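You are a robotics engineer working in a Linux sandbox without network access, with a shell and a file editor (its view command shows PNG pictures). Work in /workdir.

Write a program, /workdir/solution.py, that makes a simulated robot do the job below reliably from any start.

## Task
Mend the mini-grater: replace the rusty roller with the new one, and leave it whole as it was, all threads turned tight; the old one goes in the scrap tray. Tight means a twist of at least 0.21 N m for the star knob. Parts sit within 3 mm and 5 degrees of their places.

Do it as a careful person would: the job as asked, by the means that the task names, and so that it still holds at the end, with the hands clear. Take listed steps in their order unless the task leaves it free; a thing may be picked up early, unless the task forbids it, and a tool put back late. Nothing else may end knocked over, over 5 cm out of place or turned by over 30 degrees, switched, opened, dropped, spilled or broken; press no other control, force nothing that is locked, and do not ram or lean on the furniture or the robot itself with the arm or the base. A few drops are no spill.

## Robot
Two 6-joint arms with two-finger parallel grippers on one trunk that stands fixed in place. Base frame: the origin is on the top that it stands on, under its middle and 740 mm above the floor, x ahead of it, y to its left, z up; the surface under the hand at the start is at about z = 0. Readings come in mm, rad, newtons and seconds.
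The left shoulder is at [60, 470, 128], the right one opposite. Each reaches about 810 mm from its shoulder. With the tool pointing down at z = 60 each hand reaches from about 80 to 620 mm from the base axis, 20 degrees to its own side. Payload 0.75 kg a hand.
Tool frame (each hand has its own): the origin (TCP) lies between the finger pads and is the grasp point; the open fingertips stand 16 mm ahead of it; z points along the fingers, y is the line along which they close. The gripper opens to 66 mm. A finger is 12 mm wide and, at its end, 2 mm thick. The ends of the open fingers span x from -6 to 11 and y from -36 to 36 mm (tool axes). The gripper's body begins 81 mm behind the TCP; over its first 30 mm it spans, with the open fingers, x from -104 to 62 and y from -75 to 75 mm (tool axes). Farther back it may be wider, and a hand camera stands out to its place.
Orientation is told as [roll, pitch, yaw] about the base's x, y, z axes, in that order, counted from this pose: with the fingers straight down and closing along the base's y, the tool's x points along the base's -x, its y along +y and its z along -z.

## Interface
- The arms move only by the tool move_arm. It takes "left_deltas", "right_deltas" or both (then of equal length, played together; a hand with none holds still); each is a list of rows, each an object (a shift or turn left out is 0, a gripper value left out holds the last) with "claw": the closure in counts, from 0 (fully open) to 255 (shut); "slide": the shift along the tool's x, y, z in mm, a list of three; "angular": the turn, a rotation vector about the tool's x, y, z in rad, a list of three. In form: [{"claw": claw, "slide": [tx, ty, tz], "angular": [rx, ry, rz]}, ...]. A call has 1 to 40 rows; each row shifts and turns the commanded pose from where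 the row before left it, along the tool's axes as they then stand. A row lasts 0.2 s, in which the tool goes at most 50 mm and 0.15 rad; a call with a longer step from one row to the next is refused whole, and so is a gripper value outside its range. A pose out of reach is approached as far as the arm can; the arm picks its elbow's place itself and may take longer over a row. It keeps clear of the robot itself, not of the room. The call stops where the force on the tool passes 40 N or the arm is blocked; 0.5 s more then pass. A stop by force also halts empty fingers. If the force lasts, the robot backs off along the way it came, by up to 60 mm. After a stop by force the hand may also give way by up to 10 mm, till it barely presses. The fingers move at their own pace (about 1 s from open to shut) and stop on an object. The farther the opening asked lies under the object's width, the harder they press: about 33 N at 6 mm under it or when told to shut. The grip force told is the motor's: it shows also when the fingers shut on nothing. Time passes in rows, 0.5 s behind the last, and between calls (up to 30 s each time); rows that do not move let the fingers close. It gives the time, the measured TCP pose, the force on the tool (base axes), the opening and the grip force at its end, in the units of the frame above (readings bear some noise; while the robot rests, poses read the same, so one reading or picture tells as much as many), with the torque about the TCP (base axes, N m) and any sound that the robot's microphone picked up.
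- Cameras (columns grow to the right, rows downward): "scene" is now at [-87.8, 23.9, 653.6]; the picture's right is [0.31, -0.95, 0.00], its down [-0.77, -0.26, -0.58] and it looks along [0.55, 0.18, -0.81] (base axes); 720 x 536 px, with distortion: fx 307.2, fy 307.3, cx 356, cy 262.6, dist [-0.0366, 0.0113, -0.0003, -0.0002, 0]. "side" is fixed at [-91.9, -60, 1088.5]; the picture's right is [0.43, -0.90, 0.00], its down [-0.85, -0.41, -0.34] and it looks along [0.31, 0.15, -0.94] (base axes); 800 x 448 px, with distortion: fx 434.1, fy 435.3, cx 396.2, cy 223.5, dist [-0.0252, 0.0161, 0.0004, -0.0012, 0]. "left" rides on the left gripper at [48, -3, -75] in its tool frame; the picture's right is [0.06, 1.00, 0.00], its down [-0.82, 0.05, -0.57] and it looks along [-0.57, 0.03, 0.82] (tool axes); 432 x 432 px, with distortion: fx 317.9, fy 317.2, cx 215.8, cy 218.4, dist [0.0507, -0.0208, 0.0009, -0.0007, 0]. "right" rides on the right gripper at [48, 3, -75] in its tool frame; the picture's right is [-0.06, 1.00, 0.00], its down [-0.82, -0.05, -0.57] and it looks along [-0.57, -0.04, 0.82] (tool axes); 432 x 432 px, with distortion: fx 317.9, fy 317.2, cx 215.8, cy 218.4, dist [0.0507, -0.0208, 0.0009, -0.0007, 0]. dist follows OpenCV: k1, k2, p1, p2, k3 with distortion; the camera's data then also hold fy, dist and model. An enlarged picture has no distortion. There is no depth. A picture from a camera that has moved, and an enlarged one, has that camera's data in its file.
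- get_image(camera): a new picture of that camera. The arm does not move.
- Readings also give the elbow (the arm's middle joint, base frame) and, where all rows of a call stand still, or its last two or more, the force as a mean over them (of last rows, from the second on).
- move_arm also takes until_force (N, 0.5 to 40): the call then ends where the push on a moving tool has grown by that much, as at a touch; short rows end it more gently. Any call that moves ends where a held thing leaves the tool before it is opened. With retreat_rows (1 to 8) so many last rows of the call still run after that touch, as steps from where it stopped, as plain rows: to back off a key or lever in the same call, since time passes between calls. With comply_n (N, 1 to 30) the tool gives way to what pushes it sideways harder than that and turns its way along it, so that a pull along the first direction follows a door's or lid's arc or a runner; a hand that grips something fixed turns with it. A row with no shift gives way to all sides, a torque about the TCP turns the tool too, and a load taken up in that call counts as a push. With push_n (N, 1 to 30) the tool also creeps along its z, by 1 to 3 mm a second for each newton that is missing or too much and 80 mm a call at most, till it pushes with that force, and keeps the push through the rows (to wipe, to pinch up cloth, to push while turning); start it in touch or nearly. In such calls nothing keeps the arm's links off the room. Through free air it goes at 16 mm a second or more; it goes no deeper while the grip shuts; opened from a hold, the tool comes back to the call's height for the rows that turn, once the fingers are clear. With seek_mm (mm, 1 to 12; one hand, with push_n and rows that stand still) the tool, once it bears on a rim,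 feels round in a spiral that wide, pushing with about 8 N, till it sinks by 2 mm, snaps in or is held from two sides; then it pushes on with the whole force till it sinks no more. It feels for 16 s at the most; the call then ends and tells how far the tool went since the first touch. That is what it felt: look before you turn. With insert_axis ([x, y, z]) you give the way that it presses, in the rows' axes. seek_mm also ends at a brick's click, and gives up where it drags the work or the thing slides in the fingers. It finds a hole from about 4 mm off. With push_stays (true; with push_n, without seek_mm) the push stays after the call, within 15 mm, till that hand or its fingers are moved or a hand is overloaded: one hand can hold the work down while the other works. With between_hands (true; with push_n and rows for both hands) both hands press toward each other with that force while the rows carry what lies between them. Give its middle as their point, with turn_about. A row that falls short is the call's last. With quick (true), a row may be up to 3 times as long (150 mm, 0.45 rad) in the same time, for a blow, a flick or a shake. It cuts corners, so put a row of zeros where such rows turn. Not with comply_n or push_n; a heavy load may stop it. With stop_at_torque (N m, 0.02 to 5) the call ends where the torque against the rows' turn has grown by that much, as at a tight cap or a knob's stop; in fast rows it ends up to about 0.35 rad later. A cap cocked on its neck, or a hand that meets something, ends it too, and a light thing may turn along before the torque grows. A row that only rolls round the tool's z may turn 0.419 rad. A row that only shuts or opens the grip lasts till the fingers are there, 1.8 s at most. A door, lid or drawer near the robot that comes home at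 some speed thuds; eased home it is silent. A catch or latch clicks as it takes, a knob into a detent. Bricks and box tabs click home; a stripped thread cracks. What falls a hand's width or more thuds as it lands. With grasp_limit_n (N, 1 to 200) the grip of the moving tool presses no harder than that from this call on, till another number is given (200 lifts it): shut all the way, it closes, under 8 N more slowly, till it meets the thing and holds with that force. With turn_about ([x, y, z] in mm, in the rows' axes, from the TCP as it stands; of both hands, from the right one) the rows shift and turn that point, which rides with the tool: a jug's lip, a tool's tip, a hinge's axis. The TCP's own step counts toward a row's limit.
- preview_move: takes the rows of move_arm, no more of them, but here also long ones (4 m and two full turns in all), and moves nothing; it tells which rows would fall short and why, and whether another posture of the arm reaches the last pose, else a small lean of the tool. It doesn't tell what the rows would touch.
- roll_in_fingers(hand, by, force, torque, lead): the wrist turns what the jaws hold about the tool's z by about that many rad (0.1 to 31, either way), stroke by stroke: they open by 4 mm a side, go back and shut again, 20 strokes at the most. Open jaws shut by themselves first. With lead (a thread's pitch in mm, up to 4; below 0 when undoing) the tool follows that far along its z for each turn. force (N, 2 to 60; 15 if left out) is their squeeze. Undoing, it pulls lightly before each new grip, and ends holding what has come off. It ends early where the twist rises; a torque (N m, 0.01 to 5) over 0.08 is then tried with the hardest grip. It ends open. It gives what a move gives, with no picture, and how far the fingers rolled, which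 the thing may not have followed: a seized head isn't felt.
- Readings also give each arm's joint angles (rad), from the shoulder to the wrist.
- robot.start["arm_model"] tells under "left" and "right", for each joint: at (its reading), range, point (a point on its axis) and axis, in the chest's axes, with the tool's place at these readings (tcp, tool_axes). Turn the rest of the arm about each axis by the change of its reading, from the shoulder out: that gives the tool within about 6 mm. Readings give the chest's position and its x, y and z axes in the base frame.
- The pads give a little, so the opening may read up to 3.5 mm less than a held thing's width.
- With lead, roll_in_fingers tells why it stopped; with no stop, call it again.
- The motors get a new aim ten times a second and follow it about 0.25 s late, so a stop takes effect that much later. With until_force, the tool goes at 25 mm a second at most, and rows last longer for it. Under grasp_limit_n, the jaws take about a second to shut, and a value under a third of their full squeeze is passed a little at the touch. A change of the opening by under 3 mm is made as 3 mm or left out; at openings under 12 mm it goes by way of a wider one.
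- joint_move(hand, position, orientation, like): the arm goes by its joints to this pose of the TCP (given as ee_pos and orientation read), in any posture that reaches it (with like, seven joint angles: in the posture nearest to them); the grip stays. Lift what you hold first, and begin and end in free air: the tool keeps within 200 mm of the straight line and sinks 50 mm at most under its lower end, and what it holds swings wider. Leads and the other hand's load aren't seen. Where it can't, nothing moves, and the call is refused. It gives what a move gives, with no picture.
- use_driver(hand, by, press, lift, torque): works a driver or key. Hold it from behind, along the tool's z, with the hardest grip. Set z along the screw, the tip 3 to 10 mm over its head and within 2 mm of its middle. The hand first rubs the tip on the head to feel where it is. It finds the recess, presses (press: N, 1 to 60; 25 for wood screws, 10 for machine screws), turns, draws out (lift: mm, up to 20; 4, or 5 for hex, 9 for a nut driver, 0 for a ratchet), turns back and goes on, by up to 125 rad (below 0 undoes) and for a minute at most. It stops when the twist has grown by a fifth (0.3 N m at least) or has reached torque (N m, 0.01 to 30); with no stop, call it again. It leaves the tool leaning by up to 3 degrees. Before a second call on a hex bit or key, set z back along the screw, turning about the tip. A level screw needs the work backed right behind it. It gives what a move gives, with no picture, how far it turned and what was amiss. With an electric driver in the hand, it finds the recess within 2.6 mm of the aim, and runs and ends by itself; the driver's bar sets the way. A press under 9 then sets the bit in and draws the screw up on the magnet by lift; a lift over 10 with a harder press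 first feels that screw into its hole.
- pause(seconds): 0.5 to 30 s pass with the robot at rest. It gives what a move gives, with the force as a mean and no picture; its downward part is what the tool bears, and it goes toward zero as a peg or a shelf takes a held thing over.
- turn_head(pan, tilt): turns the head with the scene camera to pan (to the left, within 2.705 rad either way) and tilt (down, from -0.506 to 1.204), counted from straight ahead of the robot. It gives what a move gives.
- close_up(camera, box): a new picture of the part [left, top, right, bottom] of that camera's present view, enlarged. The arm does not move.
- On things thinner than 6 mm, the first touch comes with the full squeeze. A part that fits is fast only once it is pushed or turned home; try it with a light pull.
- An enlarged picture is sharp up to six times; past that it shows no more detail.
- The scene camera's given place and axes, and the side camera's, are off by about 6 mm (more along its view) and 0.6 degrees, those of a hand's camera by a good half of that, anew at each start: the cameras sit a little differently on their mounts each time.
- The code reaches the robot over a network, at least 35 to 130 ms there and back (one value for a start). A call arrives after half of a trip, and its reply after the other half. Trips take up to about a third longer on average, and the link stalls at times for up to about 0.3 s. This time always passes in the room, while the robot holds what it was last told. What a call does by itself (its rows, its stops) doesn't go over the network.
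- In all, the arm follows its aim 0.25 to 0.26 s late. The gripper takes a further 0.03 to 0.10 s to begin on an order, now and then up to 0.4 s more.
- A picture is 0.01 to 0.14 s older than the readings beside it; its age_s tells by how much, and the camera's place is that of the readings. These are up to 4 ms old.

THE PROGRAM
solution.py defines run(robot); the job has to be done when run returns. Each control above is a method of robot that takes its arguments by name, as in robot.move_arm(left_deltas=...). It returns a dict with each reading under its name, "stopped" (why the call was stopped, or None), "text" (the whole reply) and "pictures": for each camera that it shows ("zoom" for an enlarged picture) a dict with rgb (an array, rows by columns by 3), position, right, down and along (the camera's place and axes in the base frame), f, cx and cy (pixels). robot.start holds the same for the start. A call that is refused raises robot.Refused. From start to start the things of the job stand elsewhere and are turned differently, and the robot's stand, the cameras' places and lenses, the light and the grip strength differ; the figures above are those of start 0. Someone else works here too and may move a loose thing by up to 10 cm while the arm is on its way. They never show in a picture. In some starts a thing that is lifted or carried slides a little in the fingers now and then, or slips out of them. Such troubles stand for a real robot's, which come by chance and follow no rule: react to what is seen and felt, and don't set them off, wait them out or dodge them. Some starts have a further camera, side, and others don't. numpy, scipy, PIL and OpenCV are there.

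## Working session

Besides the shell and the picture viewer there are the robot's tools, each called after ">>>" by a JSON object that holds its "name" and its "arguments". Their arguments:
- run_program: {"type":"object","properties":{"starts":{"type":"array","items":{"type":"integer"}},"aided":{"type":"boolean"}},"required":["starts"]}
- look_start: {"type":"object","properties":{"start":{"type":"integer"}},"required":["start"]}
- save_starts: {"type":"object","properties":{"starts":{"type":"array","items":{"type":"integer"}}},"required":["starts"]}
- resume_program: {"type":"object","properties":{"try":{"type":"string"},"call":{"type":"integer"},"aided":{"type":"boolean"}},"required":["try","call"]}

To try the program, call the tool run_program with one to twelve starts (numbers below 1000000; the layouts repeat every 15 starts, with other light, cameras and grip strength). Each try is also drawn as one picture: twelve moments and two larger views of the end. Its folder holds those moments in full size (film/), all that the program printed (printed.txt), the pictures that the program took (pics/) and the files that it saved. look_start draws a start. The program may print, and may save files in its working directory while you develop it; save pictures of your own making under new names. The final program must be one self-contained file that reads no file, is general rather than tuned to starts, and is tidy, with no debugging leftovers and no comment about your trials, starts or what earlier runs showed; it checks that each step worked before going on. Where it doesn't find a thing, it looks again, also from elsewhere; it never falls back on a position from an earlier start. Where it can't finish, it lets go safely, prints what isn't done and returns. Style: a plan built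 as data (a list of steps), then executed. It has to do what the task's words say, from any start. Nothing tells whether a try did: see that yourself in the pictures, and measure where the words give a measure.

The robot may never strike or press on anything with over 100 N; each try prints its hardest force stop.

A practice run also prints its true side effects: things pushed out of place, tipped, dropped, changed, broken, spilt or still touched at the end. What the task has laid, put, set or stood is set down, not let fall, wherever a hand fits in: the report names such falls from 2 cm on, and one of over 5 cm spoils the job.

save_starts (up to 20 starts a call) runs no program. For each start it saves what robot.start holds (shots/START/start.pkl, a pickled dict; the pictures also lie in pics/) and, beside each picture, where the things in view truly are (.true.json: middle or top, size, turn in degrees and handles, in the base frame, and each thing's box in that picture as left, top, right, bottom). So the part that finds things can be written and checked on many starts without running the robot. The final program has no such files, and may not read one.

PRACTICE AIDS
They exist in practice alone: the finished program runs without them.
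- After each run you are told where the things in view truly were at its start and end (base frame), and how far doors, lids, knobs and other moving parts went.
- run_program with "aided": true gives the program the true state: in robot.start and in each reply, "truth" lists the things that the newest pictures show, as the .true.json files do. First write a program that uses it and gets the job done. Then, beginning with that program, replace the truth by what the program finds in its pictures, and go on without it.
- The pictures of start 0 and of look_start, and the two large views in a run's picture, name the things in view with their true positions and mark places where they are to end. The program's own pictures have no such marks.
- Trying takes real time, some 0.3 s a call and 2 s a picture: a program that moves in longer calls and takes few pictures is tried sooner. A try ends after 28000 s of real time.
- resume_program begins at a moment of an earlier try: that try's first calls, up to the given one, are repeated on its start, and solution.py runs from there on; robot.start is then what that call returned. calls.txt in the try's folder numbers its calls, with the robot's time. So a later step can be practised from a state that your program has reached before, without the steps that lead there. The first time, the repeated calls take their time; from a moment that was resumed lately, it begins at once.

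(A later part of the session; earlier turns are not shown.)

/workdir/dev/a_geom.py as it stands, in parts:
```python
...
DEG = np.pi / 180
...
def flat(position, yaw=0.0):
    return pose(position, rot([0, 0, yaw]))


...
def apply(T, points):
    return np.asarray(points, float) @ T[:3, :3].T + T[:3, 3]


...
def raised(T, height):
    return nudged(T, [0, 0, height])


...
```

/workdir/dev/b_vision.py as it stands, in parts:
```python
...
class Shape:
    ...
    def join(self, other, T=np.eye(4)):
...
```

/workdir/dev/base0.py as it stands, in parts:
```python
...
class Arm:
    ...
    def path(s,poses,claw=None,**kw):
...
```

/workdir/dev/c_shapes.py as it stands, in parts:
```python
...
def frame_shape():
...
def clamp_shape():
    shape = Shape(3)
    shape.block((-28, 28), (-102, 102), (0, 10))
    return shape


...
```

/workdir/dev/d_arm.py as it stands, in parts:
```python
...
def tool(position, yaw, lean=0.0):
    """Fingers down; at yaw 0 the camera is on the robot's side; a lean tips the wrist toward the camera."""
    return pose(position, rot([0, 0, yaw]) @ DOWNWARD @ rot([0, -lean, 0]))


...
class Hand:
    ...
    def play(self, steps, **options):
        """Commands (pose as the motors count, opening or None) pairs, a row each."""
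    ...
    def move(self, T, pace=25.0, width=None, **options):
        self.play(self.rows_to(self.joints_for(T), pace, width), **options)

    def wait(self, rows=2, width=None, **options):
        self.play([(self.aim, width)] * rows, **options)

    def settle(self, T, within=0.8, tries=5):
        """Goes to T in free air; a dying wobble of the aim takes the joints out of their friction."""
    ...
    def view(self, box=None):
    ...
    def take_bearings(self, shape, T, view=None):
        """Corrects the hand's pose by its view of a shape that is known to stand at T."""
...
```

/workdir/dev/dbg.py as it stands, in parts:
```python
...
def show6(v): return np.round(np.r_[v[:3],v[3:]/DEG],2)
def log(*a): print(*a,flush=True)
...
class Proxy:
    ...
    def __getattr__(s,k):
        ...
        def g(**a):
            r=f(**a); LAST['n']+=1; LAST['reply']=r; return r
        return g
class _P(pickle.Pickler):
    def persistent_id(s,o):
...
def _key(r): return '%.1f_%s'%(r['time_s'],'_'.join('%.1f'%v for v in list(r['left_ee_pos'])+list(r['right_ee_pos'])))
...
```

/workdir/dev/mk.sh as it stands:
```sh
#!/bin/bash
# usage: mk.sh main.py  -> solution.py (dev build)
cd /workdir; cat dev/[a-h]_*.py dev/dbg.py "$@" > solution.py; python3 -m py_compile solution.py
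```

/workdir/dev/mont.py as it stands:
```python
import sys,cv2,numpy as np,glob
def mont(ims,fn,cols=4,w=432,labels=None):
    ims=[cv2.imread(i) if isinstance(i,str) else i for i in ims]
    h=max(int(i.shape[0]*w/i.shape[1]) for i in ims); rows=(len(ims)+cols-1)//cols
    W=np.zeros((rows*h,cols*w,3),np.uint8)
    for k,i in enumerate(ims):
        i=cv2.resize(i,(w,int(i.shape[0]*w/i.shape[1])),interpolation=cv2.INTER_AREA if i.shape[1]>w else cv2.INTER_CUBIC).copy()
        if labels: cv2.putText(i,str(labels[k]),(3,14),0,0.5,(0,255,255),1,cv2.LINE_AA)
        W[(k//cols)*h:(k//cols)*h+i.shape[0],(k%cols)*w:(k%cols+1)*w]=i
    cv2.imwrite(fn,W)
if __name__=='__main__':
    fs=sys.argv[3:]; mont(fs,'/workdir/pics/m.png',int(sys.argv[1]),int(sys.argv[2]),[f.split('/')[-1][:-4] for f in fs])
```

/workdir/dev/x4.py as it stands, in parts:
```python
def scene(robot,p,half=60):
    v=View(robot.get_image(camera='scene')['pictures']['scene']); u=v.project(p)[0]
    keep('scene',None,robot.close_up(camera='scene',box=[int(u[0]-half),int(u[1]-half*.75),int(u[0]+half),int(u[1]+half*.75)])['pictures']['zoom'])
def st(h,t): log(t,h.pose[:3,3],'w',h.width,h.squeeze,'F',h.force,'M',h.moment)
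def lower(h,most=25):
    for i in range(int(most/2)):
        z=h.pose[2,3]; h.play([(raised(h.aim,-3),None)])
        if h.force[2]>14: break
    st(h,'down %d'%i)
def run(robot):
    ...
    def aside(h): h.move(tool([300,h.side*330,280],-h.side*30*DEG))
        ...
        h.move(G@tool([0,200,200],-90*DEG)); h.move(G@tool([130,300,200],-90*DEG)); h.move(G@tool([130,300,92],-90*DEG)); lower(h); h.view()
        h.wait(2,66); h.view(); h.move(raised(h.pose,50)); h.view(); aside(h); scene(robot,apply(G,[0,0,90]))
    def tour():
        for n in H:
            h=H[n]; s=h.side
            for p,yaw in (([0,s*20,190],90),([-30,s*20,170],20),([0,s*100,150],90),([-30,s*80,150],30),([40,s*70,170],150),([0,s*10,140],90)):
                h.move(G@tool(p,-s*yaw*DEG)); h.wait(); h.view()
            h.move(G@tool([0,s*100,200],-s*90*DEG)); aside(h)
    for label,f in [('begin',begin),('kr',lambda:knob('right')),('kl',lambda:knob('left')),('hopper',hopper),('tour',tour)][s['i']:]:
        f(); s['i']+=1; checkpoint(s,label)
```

View /workdir/pics/m1.png

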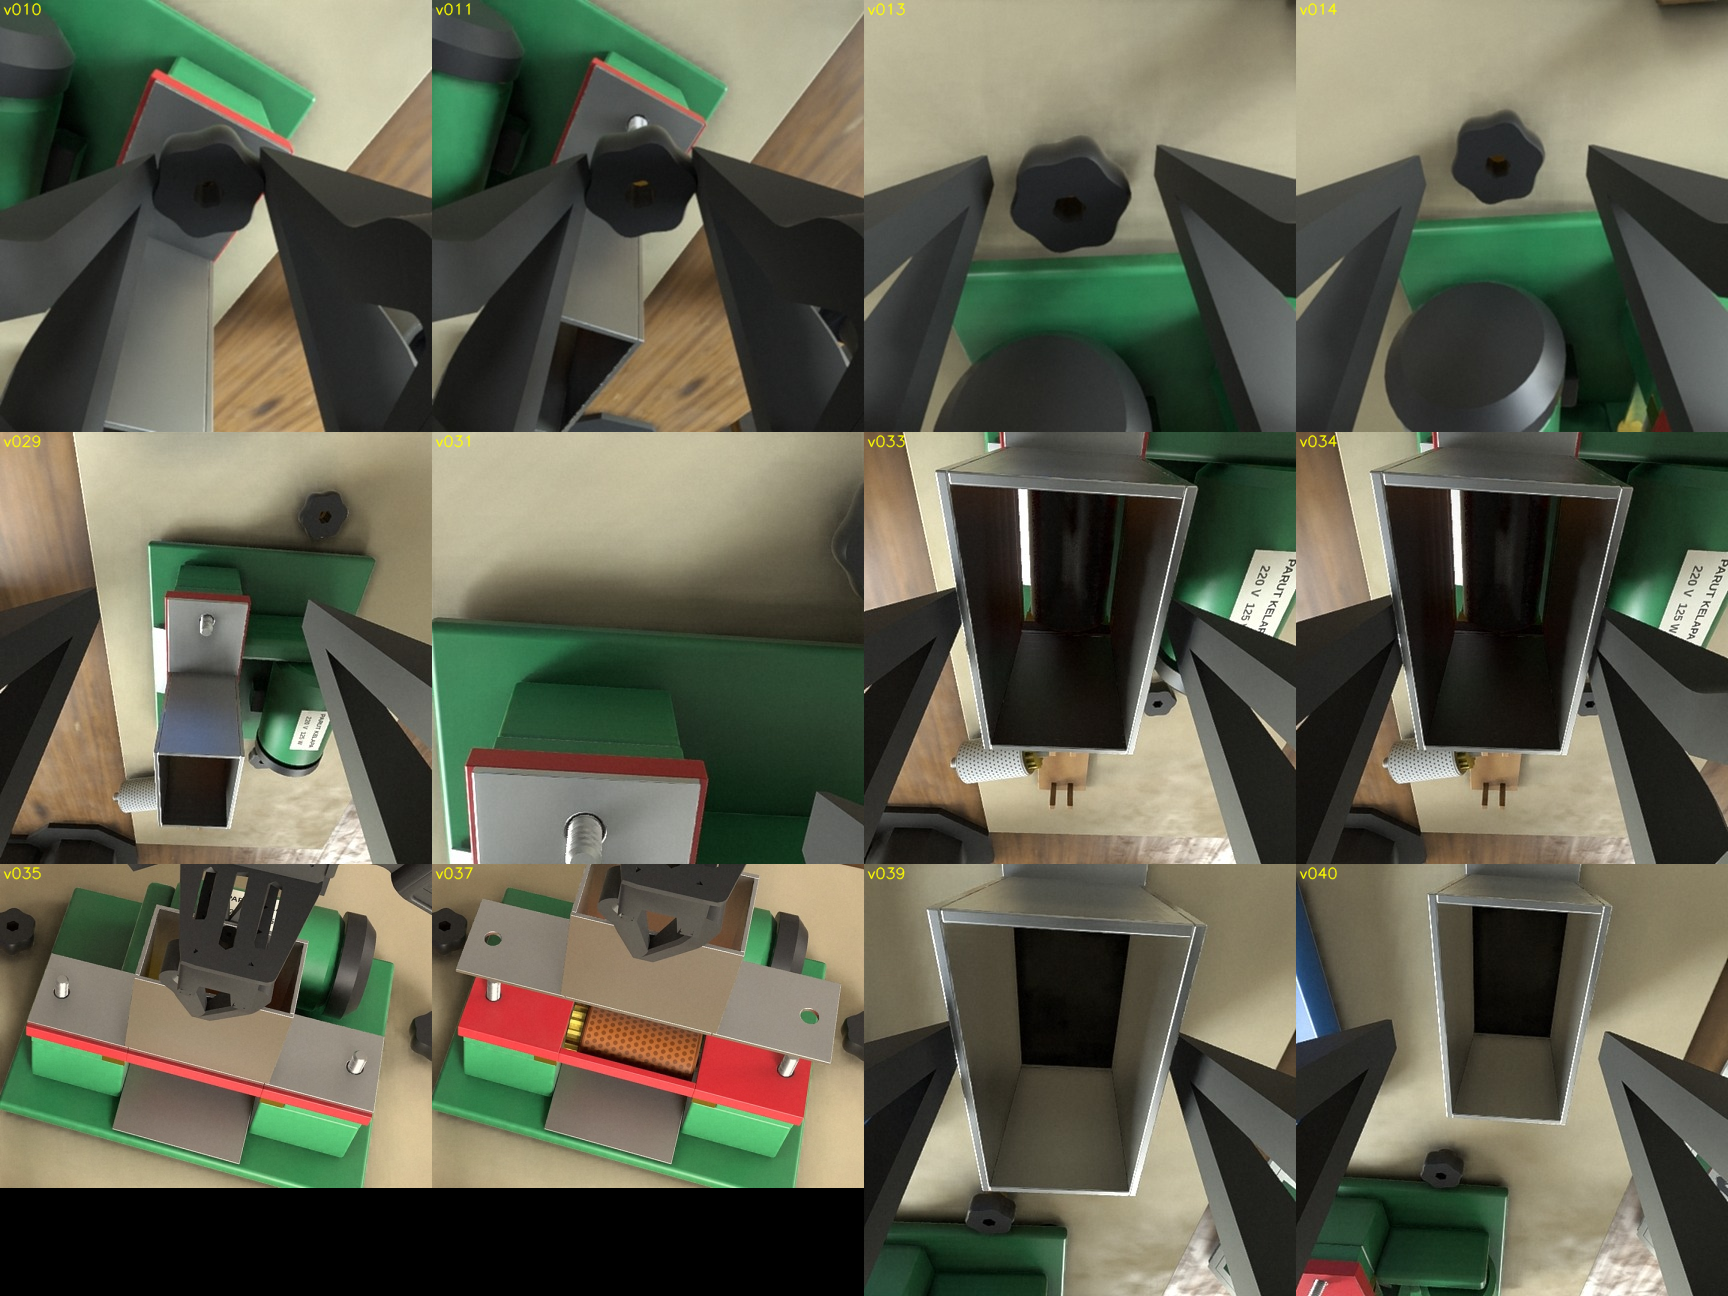

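View /workdir/pics/m2.png

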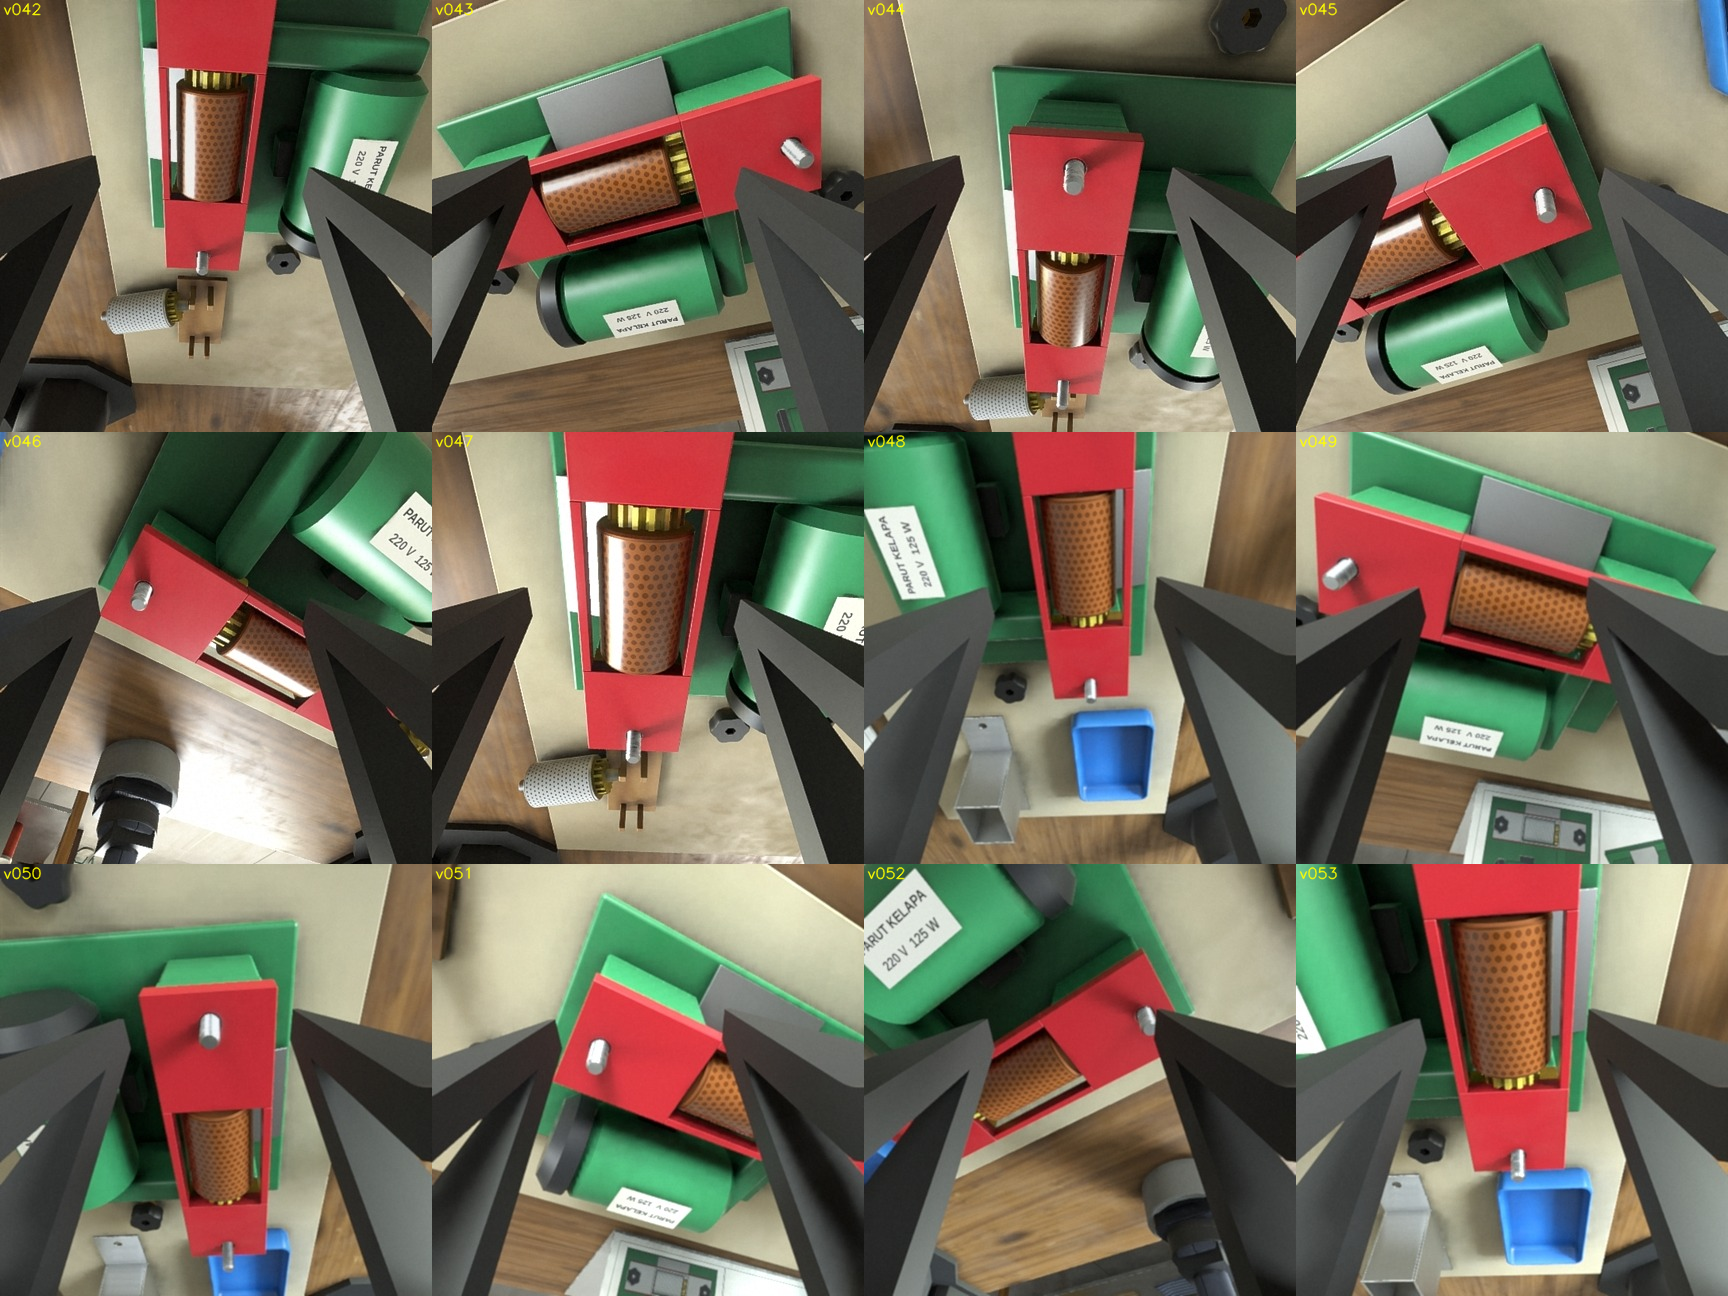

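View /workdir/pics/m.png

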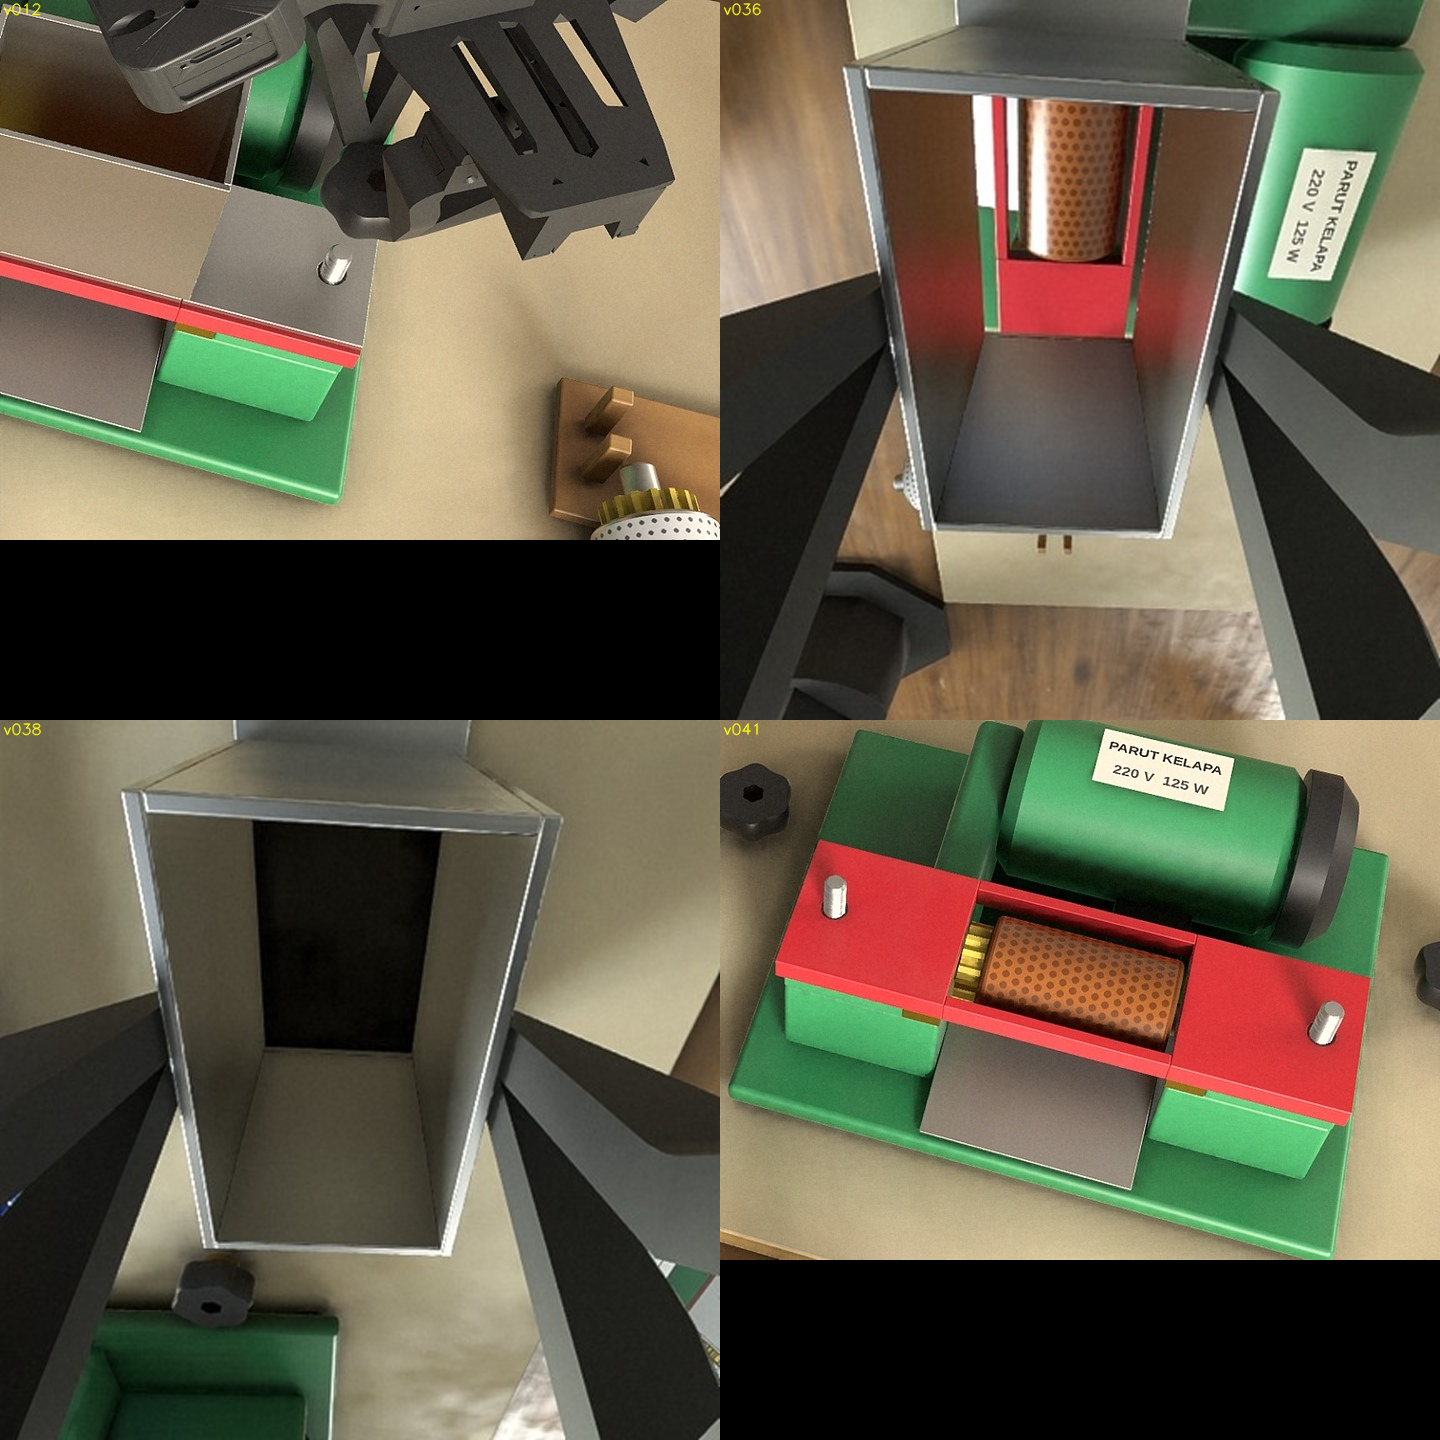

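```bash
cd /workdir; python3 - <<'EOF'
s=open('dev/x4.py').read()
s=s.replace("    for label,f in [","""    def clamp():
        h=H['left']; T=G@tool([0,0,97],-90*DEG)
        S2=frame_shape().join(clamp_shape(),flat([0,0,81]))
        h.move(G@tool([0,100,170],-90*DEG)); h.move(raised(T,35)); h.wait(); h.take_bearings(S2,G); log(show6(h.settle(raised(T,22)))); h.view()
        log(show6(h.settle(T))); h.view(); h.wait(2,0); st(h,'grip'); h.view(); scene(robot,apply(G,[0,0,90]))
        h.play([(raised(h.aim,k*5),None) for k in range(1,13)]); st(h,'up'); h.view(); scene(robot,apply(G,[0,0,100]))
        h.move(G@tool([0,200,170],-90*DEG)); h.move(G@tool([200,300,170],-90*DEG));h.move(G@tool([215,300,190],-90*DEG)) 
        h.move(G@tool([50,400,190],-90*DEG)); h.move(G@tool([60,280,120],-90*DEG)) if 0 else None
    def park():
        h=H['left']; h.move(G@tool([-80,330,190],-90*DEG)) if 0 else None
        h.move(G@tool([210,270,190],-90*DEG)); h.move(G@tool([210,270,38],-90*DEG)); lower(h); h.view()
        h.wait(2,66); h.move(raised(h.pose,50)); h.view(); h.move(raised(h.pose,100)); scene(robot,apply(G,[0,0,90])); aside(h)
    def roller():
        h=H['left']; T=G@tool([0,0,83],-90*DEG)
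        h.move(G@tool([0,100,170],-90*DEG),width=56); h.move(raised(T,35)); log(show6(h.settle(T))); h.view(); h.wait(2,0); st(h,'grip'); h.view()
        h.play([(raised(h.aim,k*5),None) for k in range(1,13)]); st(h,'up'); h.view(); scene(robot,apply(G,[0,0,100]))
        h.move(G@tool([0,200,170],-90*DEG)); h.move(G@tool([-20,270,100],-90*DEG)); h.view(); h.move(G@tool([-20,270,55],-90*DEG)); lower(h); h.view()
        h.wait(2,56); h.move(raised(h.pose,50)); h.view(); h.move(raised(h.pose,60)); scene(robot,apply(G,[0,0,70])); scene(robot,apply(G,[0,50,70]),30); aside(h)
    for label,f in [""")
s=s.replace("('tour',tour)]","('tour',tour),('clamp',clamp),('park',park),('tour',tour),('roller',roller),('tour',tour)]")
s=s.replace("h.move(G@tool([200,300,170],-90*DEG));h.move(G@tool([215,300,190],-90*DEG)) \n        h.move(G@tool([50,400,190],-90*DEG)); h.move(G@tool([60,280,120],-90*DEG)) if 0 else None","h.move(G@tool([0,270,220],-90*DEG))").replace("[210,270,190]","[210,270,220]")
open('dev/x4.py','w').write(s)
EOF
dev/mk.sh dev/x4.py
```

```text
(no output)
```

>>> {"name": "resume_program", "arguments": {"try": "016_start0", "call": 446, "aided": true}}

```text
start 0: the program crashed; ended at 689 s after 0 calls; force stops 0; side effects: none; picture: runs/017_start0/film.png
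truly, at the start (base frame, mm): new roller middle [204.0, -208.0, 33.0], turned -163.0 degrees; red bearing clamp middle [265.0, 20.0, 86.0], turned -90.0 degrees; steel hopper middle [265.0, 20.0, 128.0], turned -90.0 degrees; star knob middle [265.0, 108.0, 104.0], turned -90.0 degrees; star knob middle [265.0, -68.0, 104.0], turned -90.0 degrees; rusty roller middle [266.0, 20.0, 74.0], turned -90.0 degrees; scrap tray top [245.0, 290.0, 16.0], turned -90.0 degrees; green grater frame middle [307.0, 20.0, 60.0], turned -90.0 degrees; roller rest middle [265.0, -230.0, 29.0], turned -90.0 degrees; beige work board middle [335.0, 20.0, 6.0], turned -90.0 degrees; scrap tray middle [245.0, 290.0, 25.0], turned -90.0 degrees
truly, at the end (base frame, mm): new roller middle [204.0, -208.0, 33.0], turned -163.0 degrees; red bearing clamp middle [265.0, 20.0, 86.0], turned -90.0 degrees; steel hopper middle [395.0, 321.0, 50.0], turned -90.0 degrees; star knob middle [346.0, 165.0, 23.0], turned -17.0 degrees; star knob middle [347.0, -126.0, 23.0], turned -20.0 degrees; rusty roller middle [265.0, 20.0, 74.0], turned -90.0 degrees; scrap tray top [245.0, 290.0, 16.0], turned -90.0 degrees; scrap tray middle [245.0, 290.0, 25.0], turned -90.0 degrees; roller rest middle [266.0, -230.0, 29.0], turned -90.0 degrees; grater leaflet middle [635.0, 260.0, 133.0], turned -90.0 degrees; green grater frame middle [307.0, 20.0, 60.0], turned -90.0 degrees; beige work board middle [335.0, 20.0, 6.0], turned -90.0 degrees
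Traceback (most recent call last):
  File "solution.py", line 719, in run
    robot=Proxy(robot); s=restore(robot)
                          ~~~~~~~^^^^^^^
  File "solution.py", line 707, in restore
    with open('/workdir/ckpt/%s.pkl'%_key(robot.start),'rb') as f:
         ~~~~^^^^^^^^^^^^^^^^^^^^^^^^^^^^^^^^^^^^^^^^^^^^^^^
FileNotFoundError: [Errno 2] No such file or directory: '/workdir/ckpt/688.6_299.1_332.2_278.3_298.5_-334.6_278.5.pkl'
```

```bash
cd /workdir; ls ckpt; python3 - <<'EOF'
s=open('dev/dbg.py').read()
s=s.replace("""    with open('/workdir/ckpt/%s.pkl'%_key(robot.start),'rb') as f:""","""    num=lambda k: np.array([float(x) for x in k.split('_')])
    best=min(glob.glob('/workdir/ckpt/*.pkl'),key=lambda f:(round(float(np.abs((num(os.path.basename(f)[:-4])-num(_key(robot.start)))*[5,1,1,1,1,1,1]).sum()),2),-os.path.getmtime(f)))
    log('restore',best,_key(robot.start))
    with open(best,'rb') as f:""")
s=s.replace("""r=f(**a); LAST['n']+=1; LAST['reply']=r; return r""","""r=f(**a); LAST['n']+=1; LAST['reply']=r
            if 'left_ee_pos' in r: LAST['moved']=r
            return r""")
open('dev/dbg.py','w').write(s)
EOF
dev/mk.sh dev/x4.py
```

```text
10.3_302.6_328.8_276.9_301.4_-329.5_278.4.pkl
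288.5_300.3_330.4_280.7_298.9_-334.1_277.4.pkl
559.7_300.9_330.2_276.5_296.2_-337.5_279.8.pkl
688.6_299.1_332.1_278.3_298.5_-334.7_278.3.pkl
```

>>> {"name": "resume_program", "arguments": {"try": "016_start0", "call": 446, "aided": true}}

```text
start 0: the program ran to its end; ended at 954 s after 156 calls; force stops 0; side effects: none; picture: runs/018_start0/film.png
truly, at the start (base frame, mm): new roller middle [204.0, -208.0, 33.0], turned -163.0 degrees; red bearing clamp middle [265.0, 20.0, 86.0], turned -90.0 degrees; steel hopper middle [265.0, 20.0, 128.0], turned -90.0 degrees; star knob middle [265.0, 108.0, 104.0], turned -90.0 degrees; star knob middle [265.0, -68.0, 104.0], turned -90.0 degrees; rusty roller middle [266.0, 20.0, 74.0], turned -90.0 degrees; scrap tray top [245.0, 290.0, 16.0], turned -90.0 degrees; green grater frame middle [307.0, 20.0, 60.0], turned -90.0 degrees; roller rest middle [265.0, -230.0, 29.0], turned -90.0 degrees; beige work board middle [335.0, 20.0, 6.0], turned -90.0 degrees; scrap tray middle [245.0, 290.0, 25.0], turned -90.0 degrees
truly, at the end (base frame, mm): new roller middle [204.0, -208.0, 33.0], turned -163.0 degrees; red bearing clamp middle [475.0, 293.0, 17.0], turned -90.0 degrees; steel hopper middle [395.0, 321.0, 50.0], turned -90.0 degrees; star knob middle [346.0, 165.0, 23.0], turned -17.0 degrees; star knob middle [347.0, -126.0, 23.0], turned -20.0 degrees; rusty roller middle [250.0, 286.0, 37.0], turned -90.0 degrees; scrap tray top [245.0, 290.0, 16.0], turned -90.0 degrees; scrap tray middle [245.0, 290.0, 25.0], turned -90.0 degrees; roller rest middle [266.0, -230.0, 29.0], turned -90.0 degrees; grater leaflet middle [635.0, 260.0, 133.0], turned -90.0 degrees; green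 grater frame middle [307.0, 20.0, 60.0], turned -90.0 degrees; beige work board middle [335.0, 20.0, 6.0], turned -90.0 degrees
restore /workdir/ckpt/688.6_299.1_332.1_278.3_298.5_-334.7_278.3.pkl 688.6_299.1_332.2_278.3_298.5_-334.6_278.5
   bearings left [264.37  22.81 136.45] 0.94 167 [-0.1   1.69  0.19 -0.08 -0.22  0.05]
[-0.03 -0.13  1.32  0.18 -0.03 -0.02]
[-0.13  0.19  1.    0.17  0.08  0.1 ]
grip [264.83  20.01  96.2 ] w 55.4 32.7 F [-0.6  1.  -1. ] M [-0.35 -0.29 -0.03]
up [263.66  20.24 138.98] w 55.4 33.3 F [ -0.4   2.  -12. ] M [-0.39 -0.04  0.01]
== call 470 t 743.0 v 7 clamp
down 6 [475.91 290.45  29.23] w 55.4 32.5 F [ 5.  -0.7 14.2] M [ 0.11  0.91 -0.09]
== call 487 t 764.0 v 10 park
== call 527 t 833.0 v 22 tour
[-0.03  0.22  0.39 -0.05 -0.11  0.09]
grip [264.74  19.69  82.61] w 41.3 32.6 F [ 3.5 -9.2  1.2] M [ 0.38  0.01 -0.01]
up [263.46  19.96 124.2 ] w 41.3 33.0 F [  0.1   1.  -13.4] M [-0.41 -0.07  0.03]
down 7 [247.23 286.64  43.74] w 41.3 33.0 F [-0.7  2.3 26.8] M [ 0.53  0.47 -0.07]
== call 562 t 885.1 v 31 roller
== call 602 t 954.0 v 43 tour
```

```bash
cd /workdir; R=runs/018_start0; python3 dev/mont.py 4 432 $R/v0{02,04,06,09,23,25,28,29,32,37,38,43}.jpg; cp pics/m.png pics/m1.png; python3 dev/mont.py 2 720 $R/v0{07,10,26,31}.jpg
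```

```text
(no output)
```

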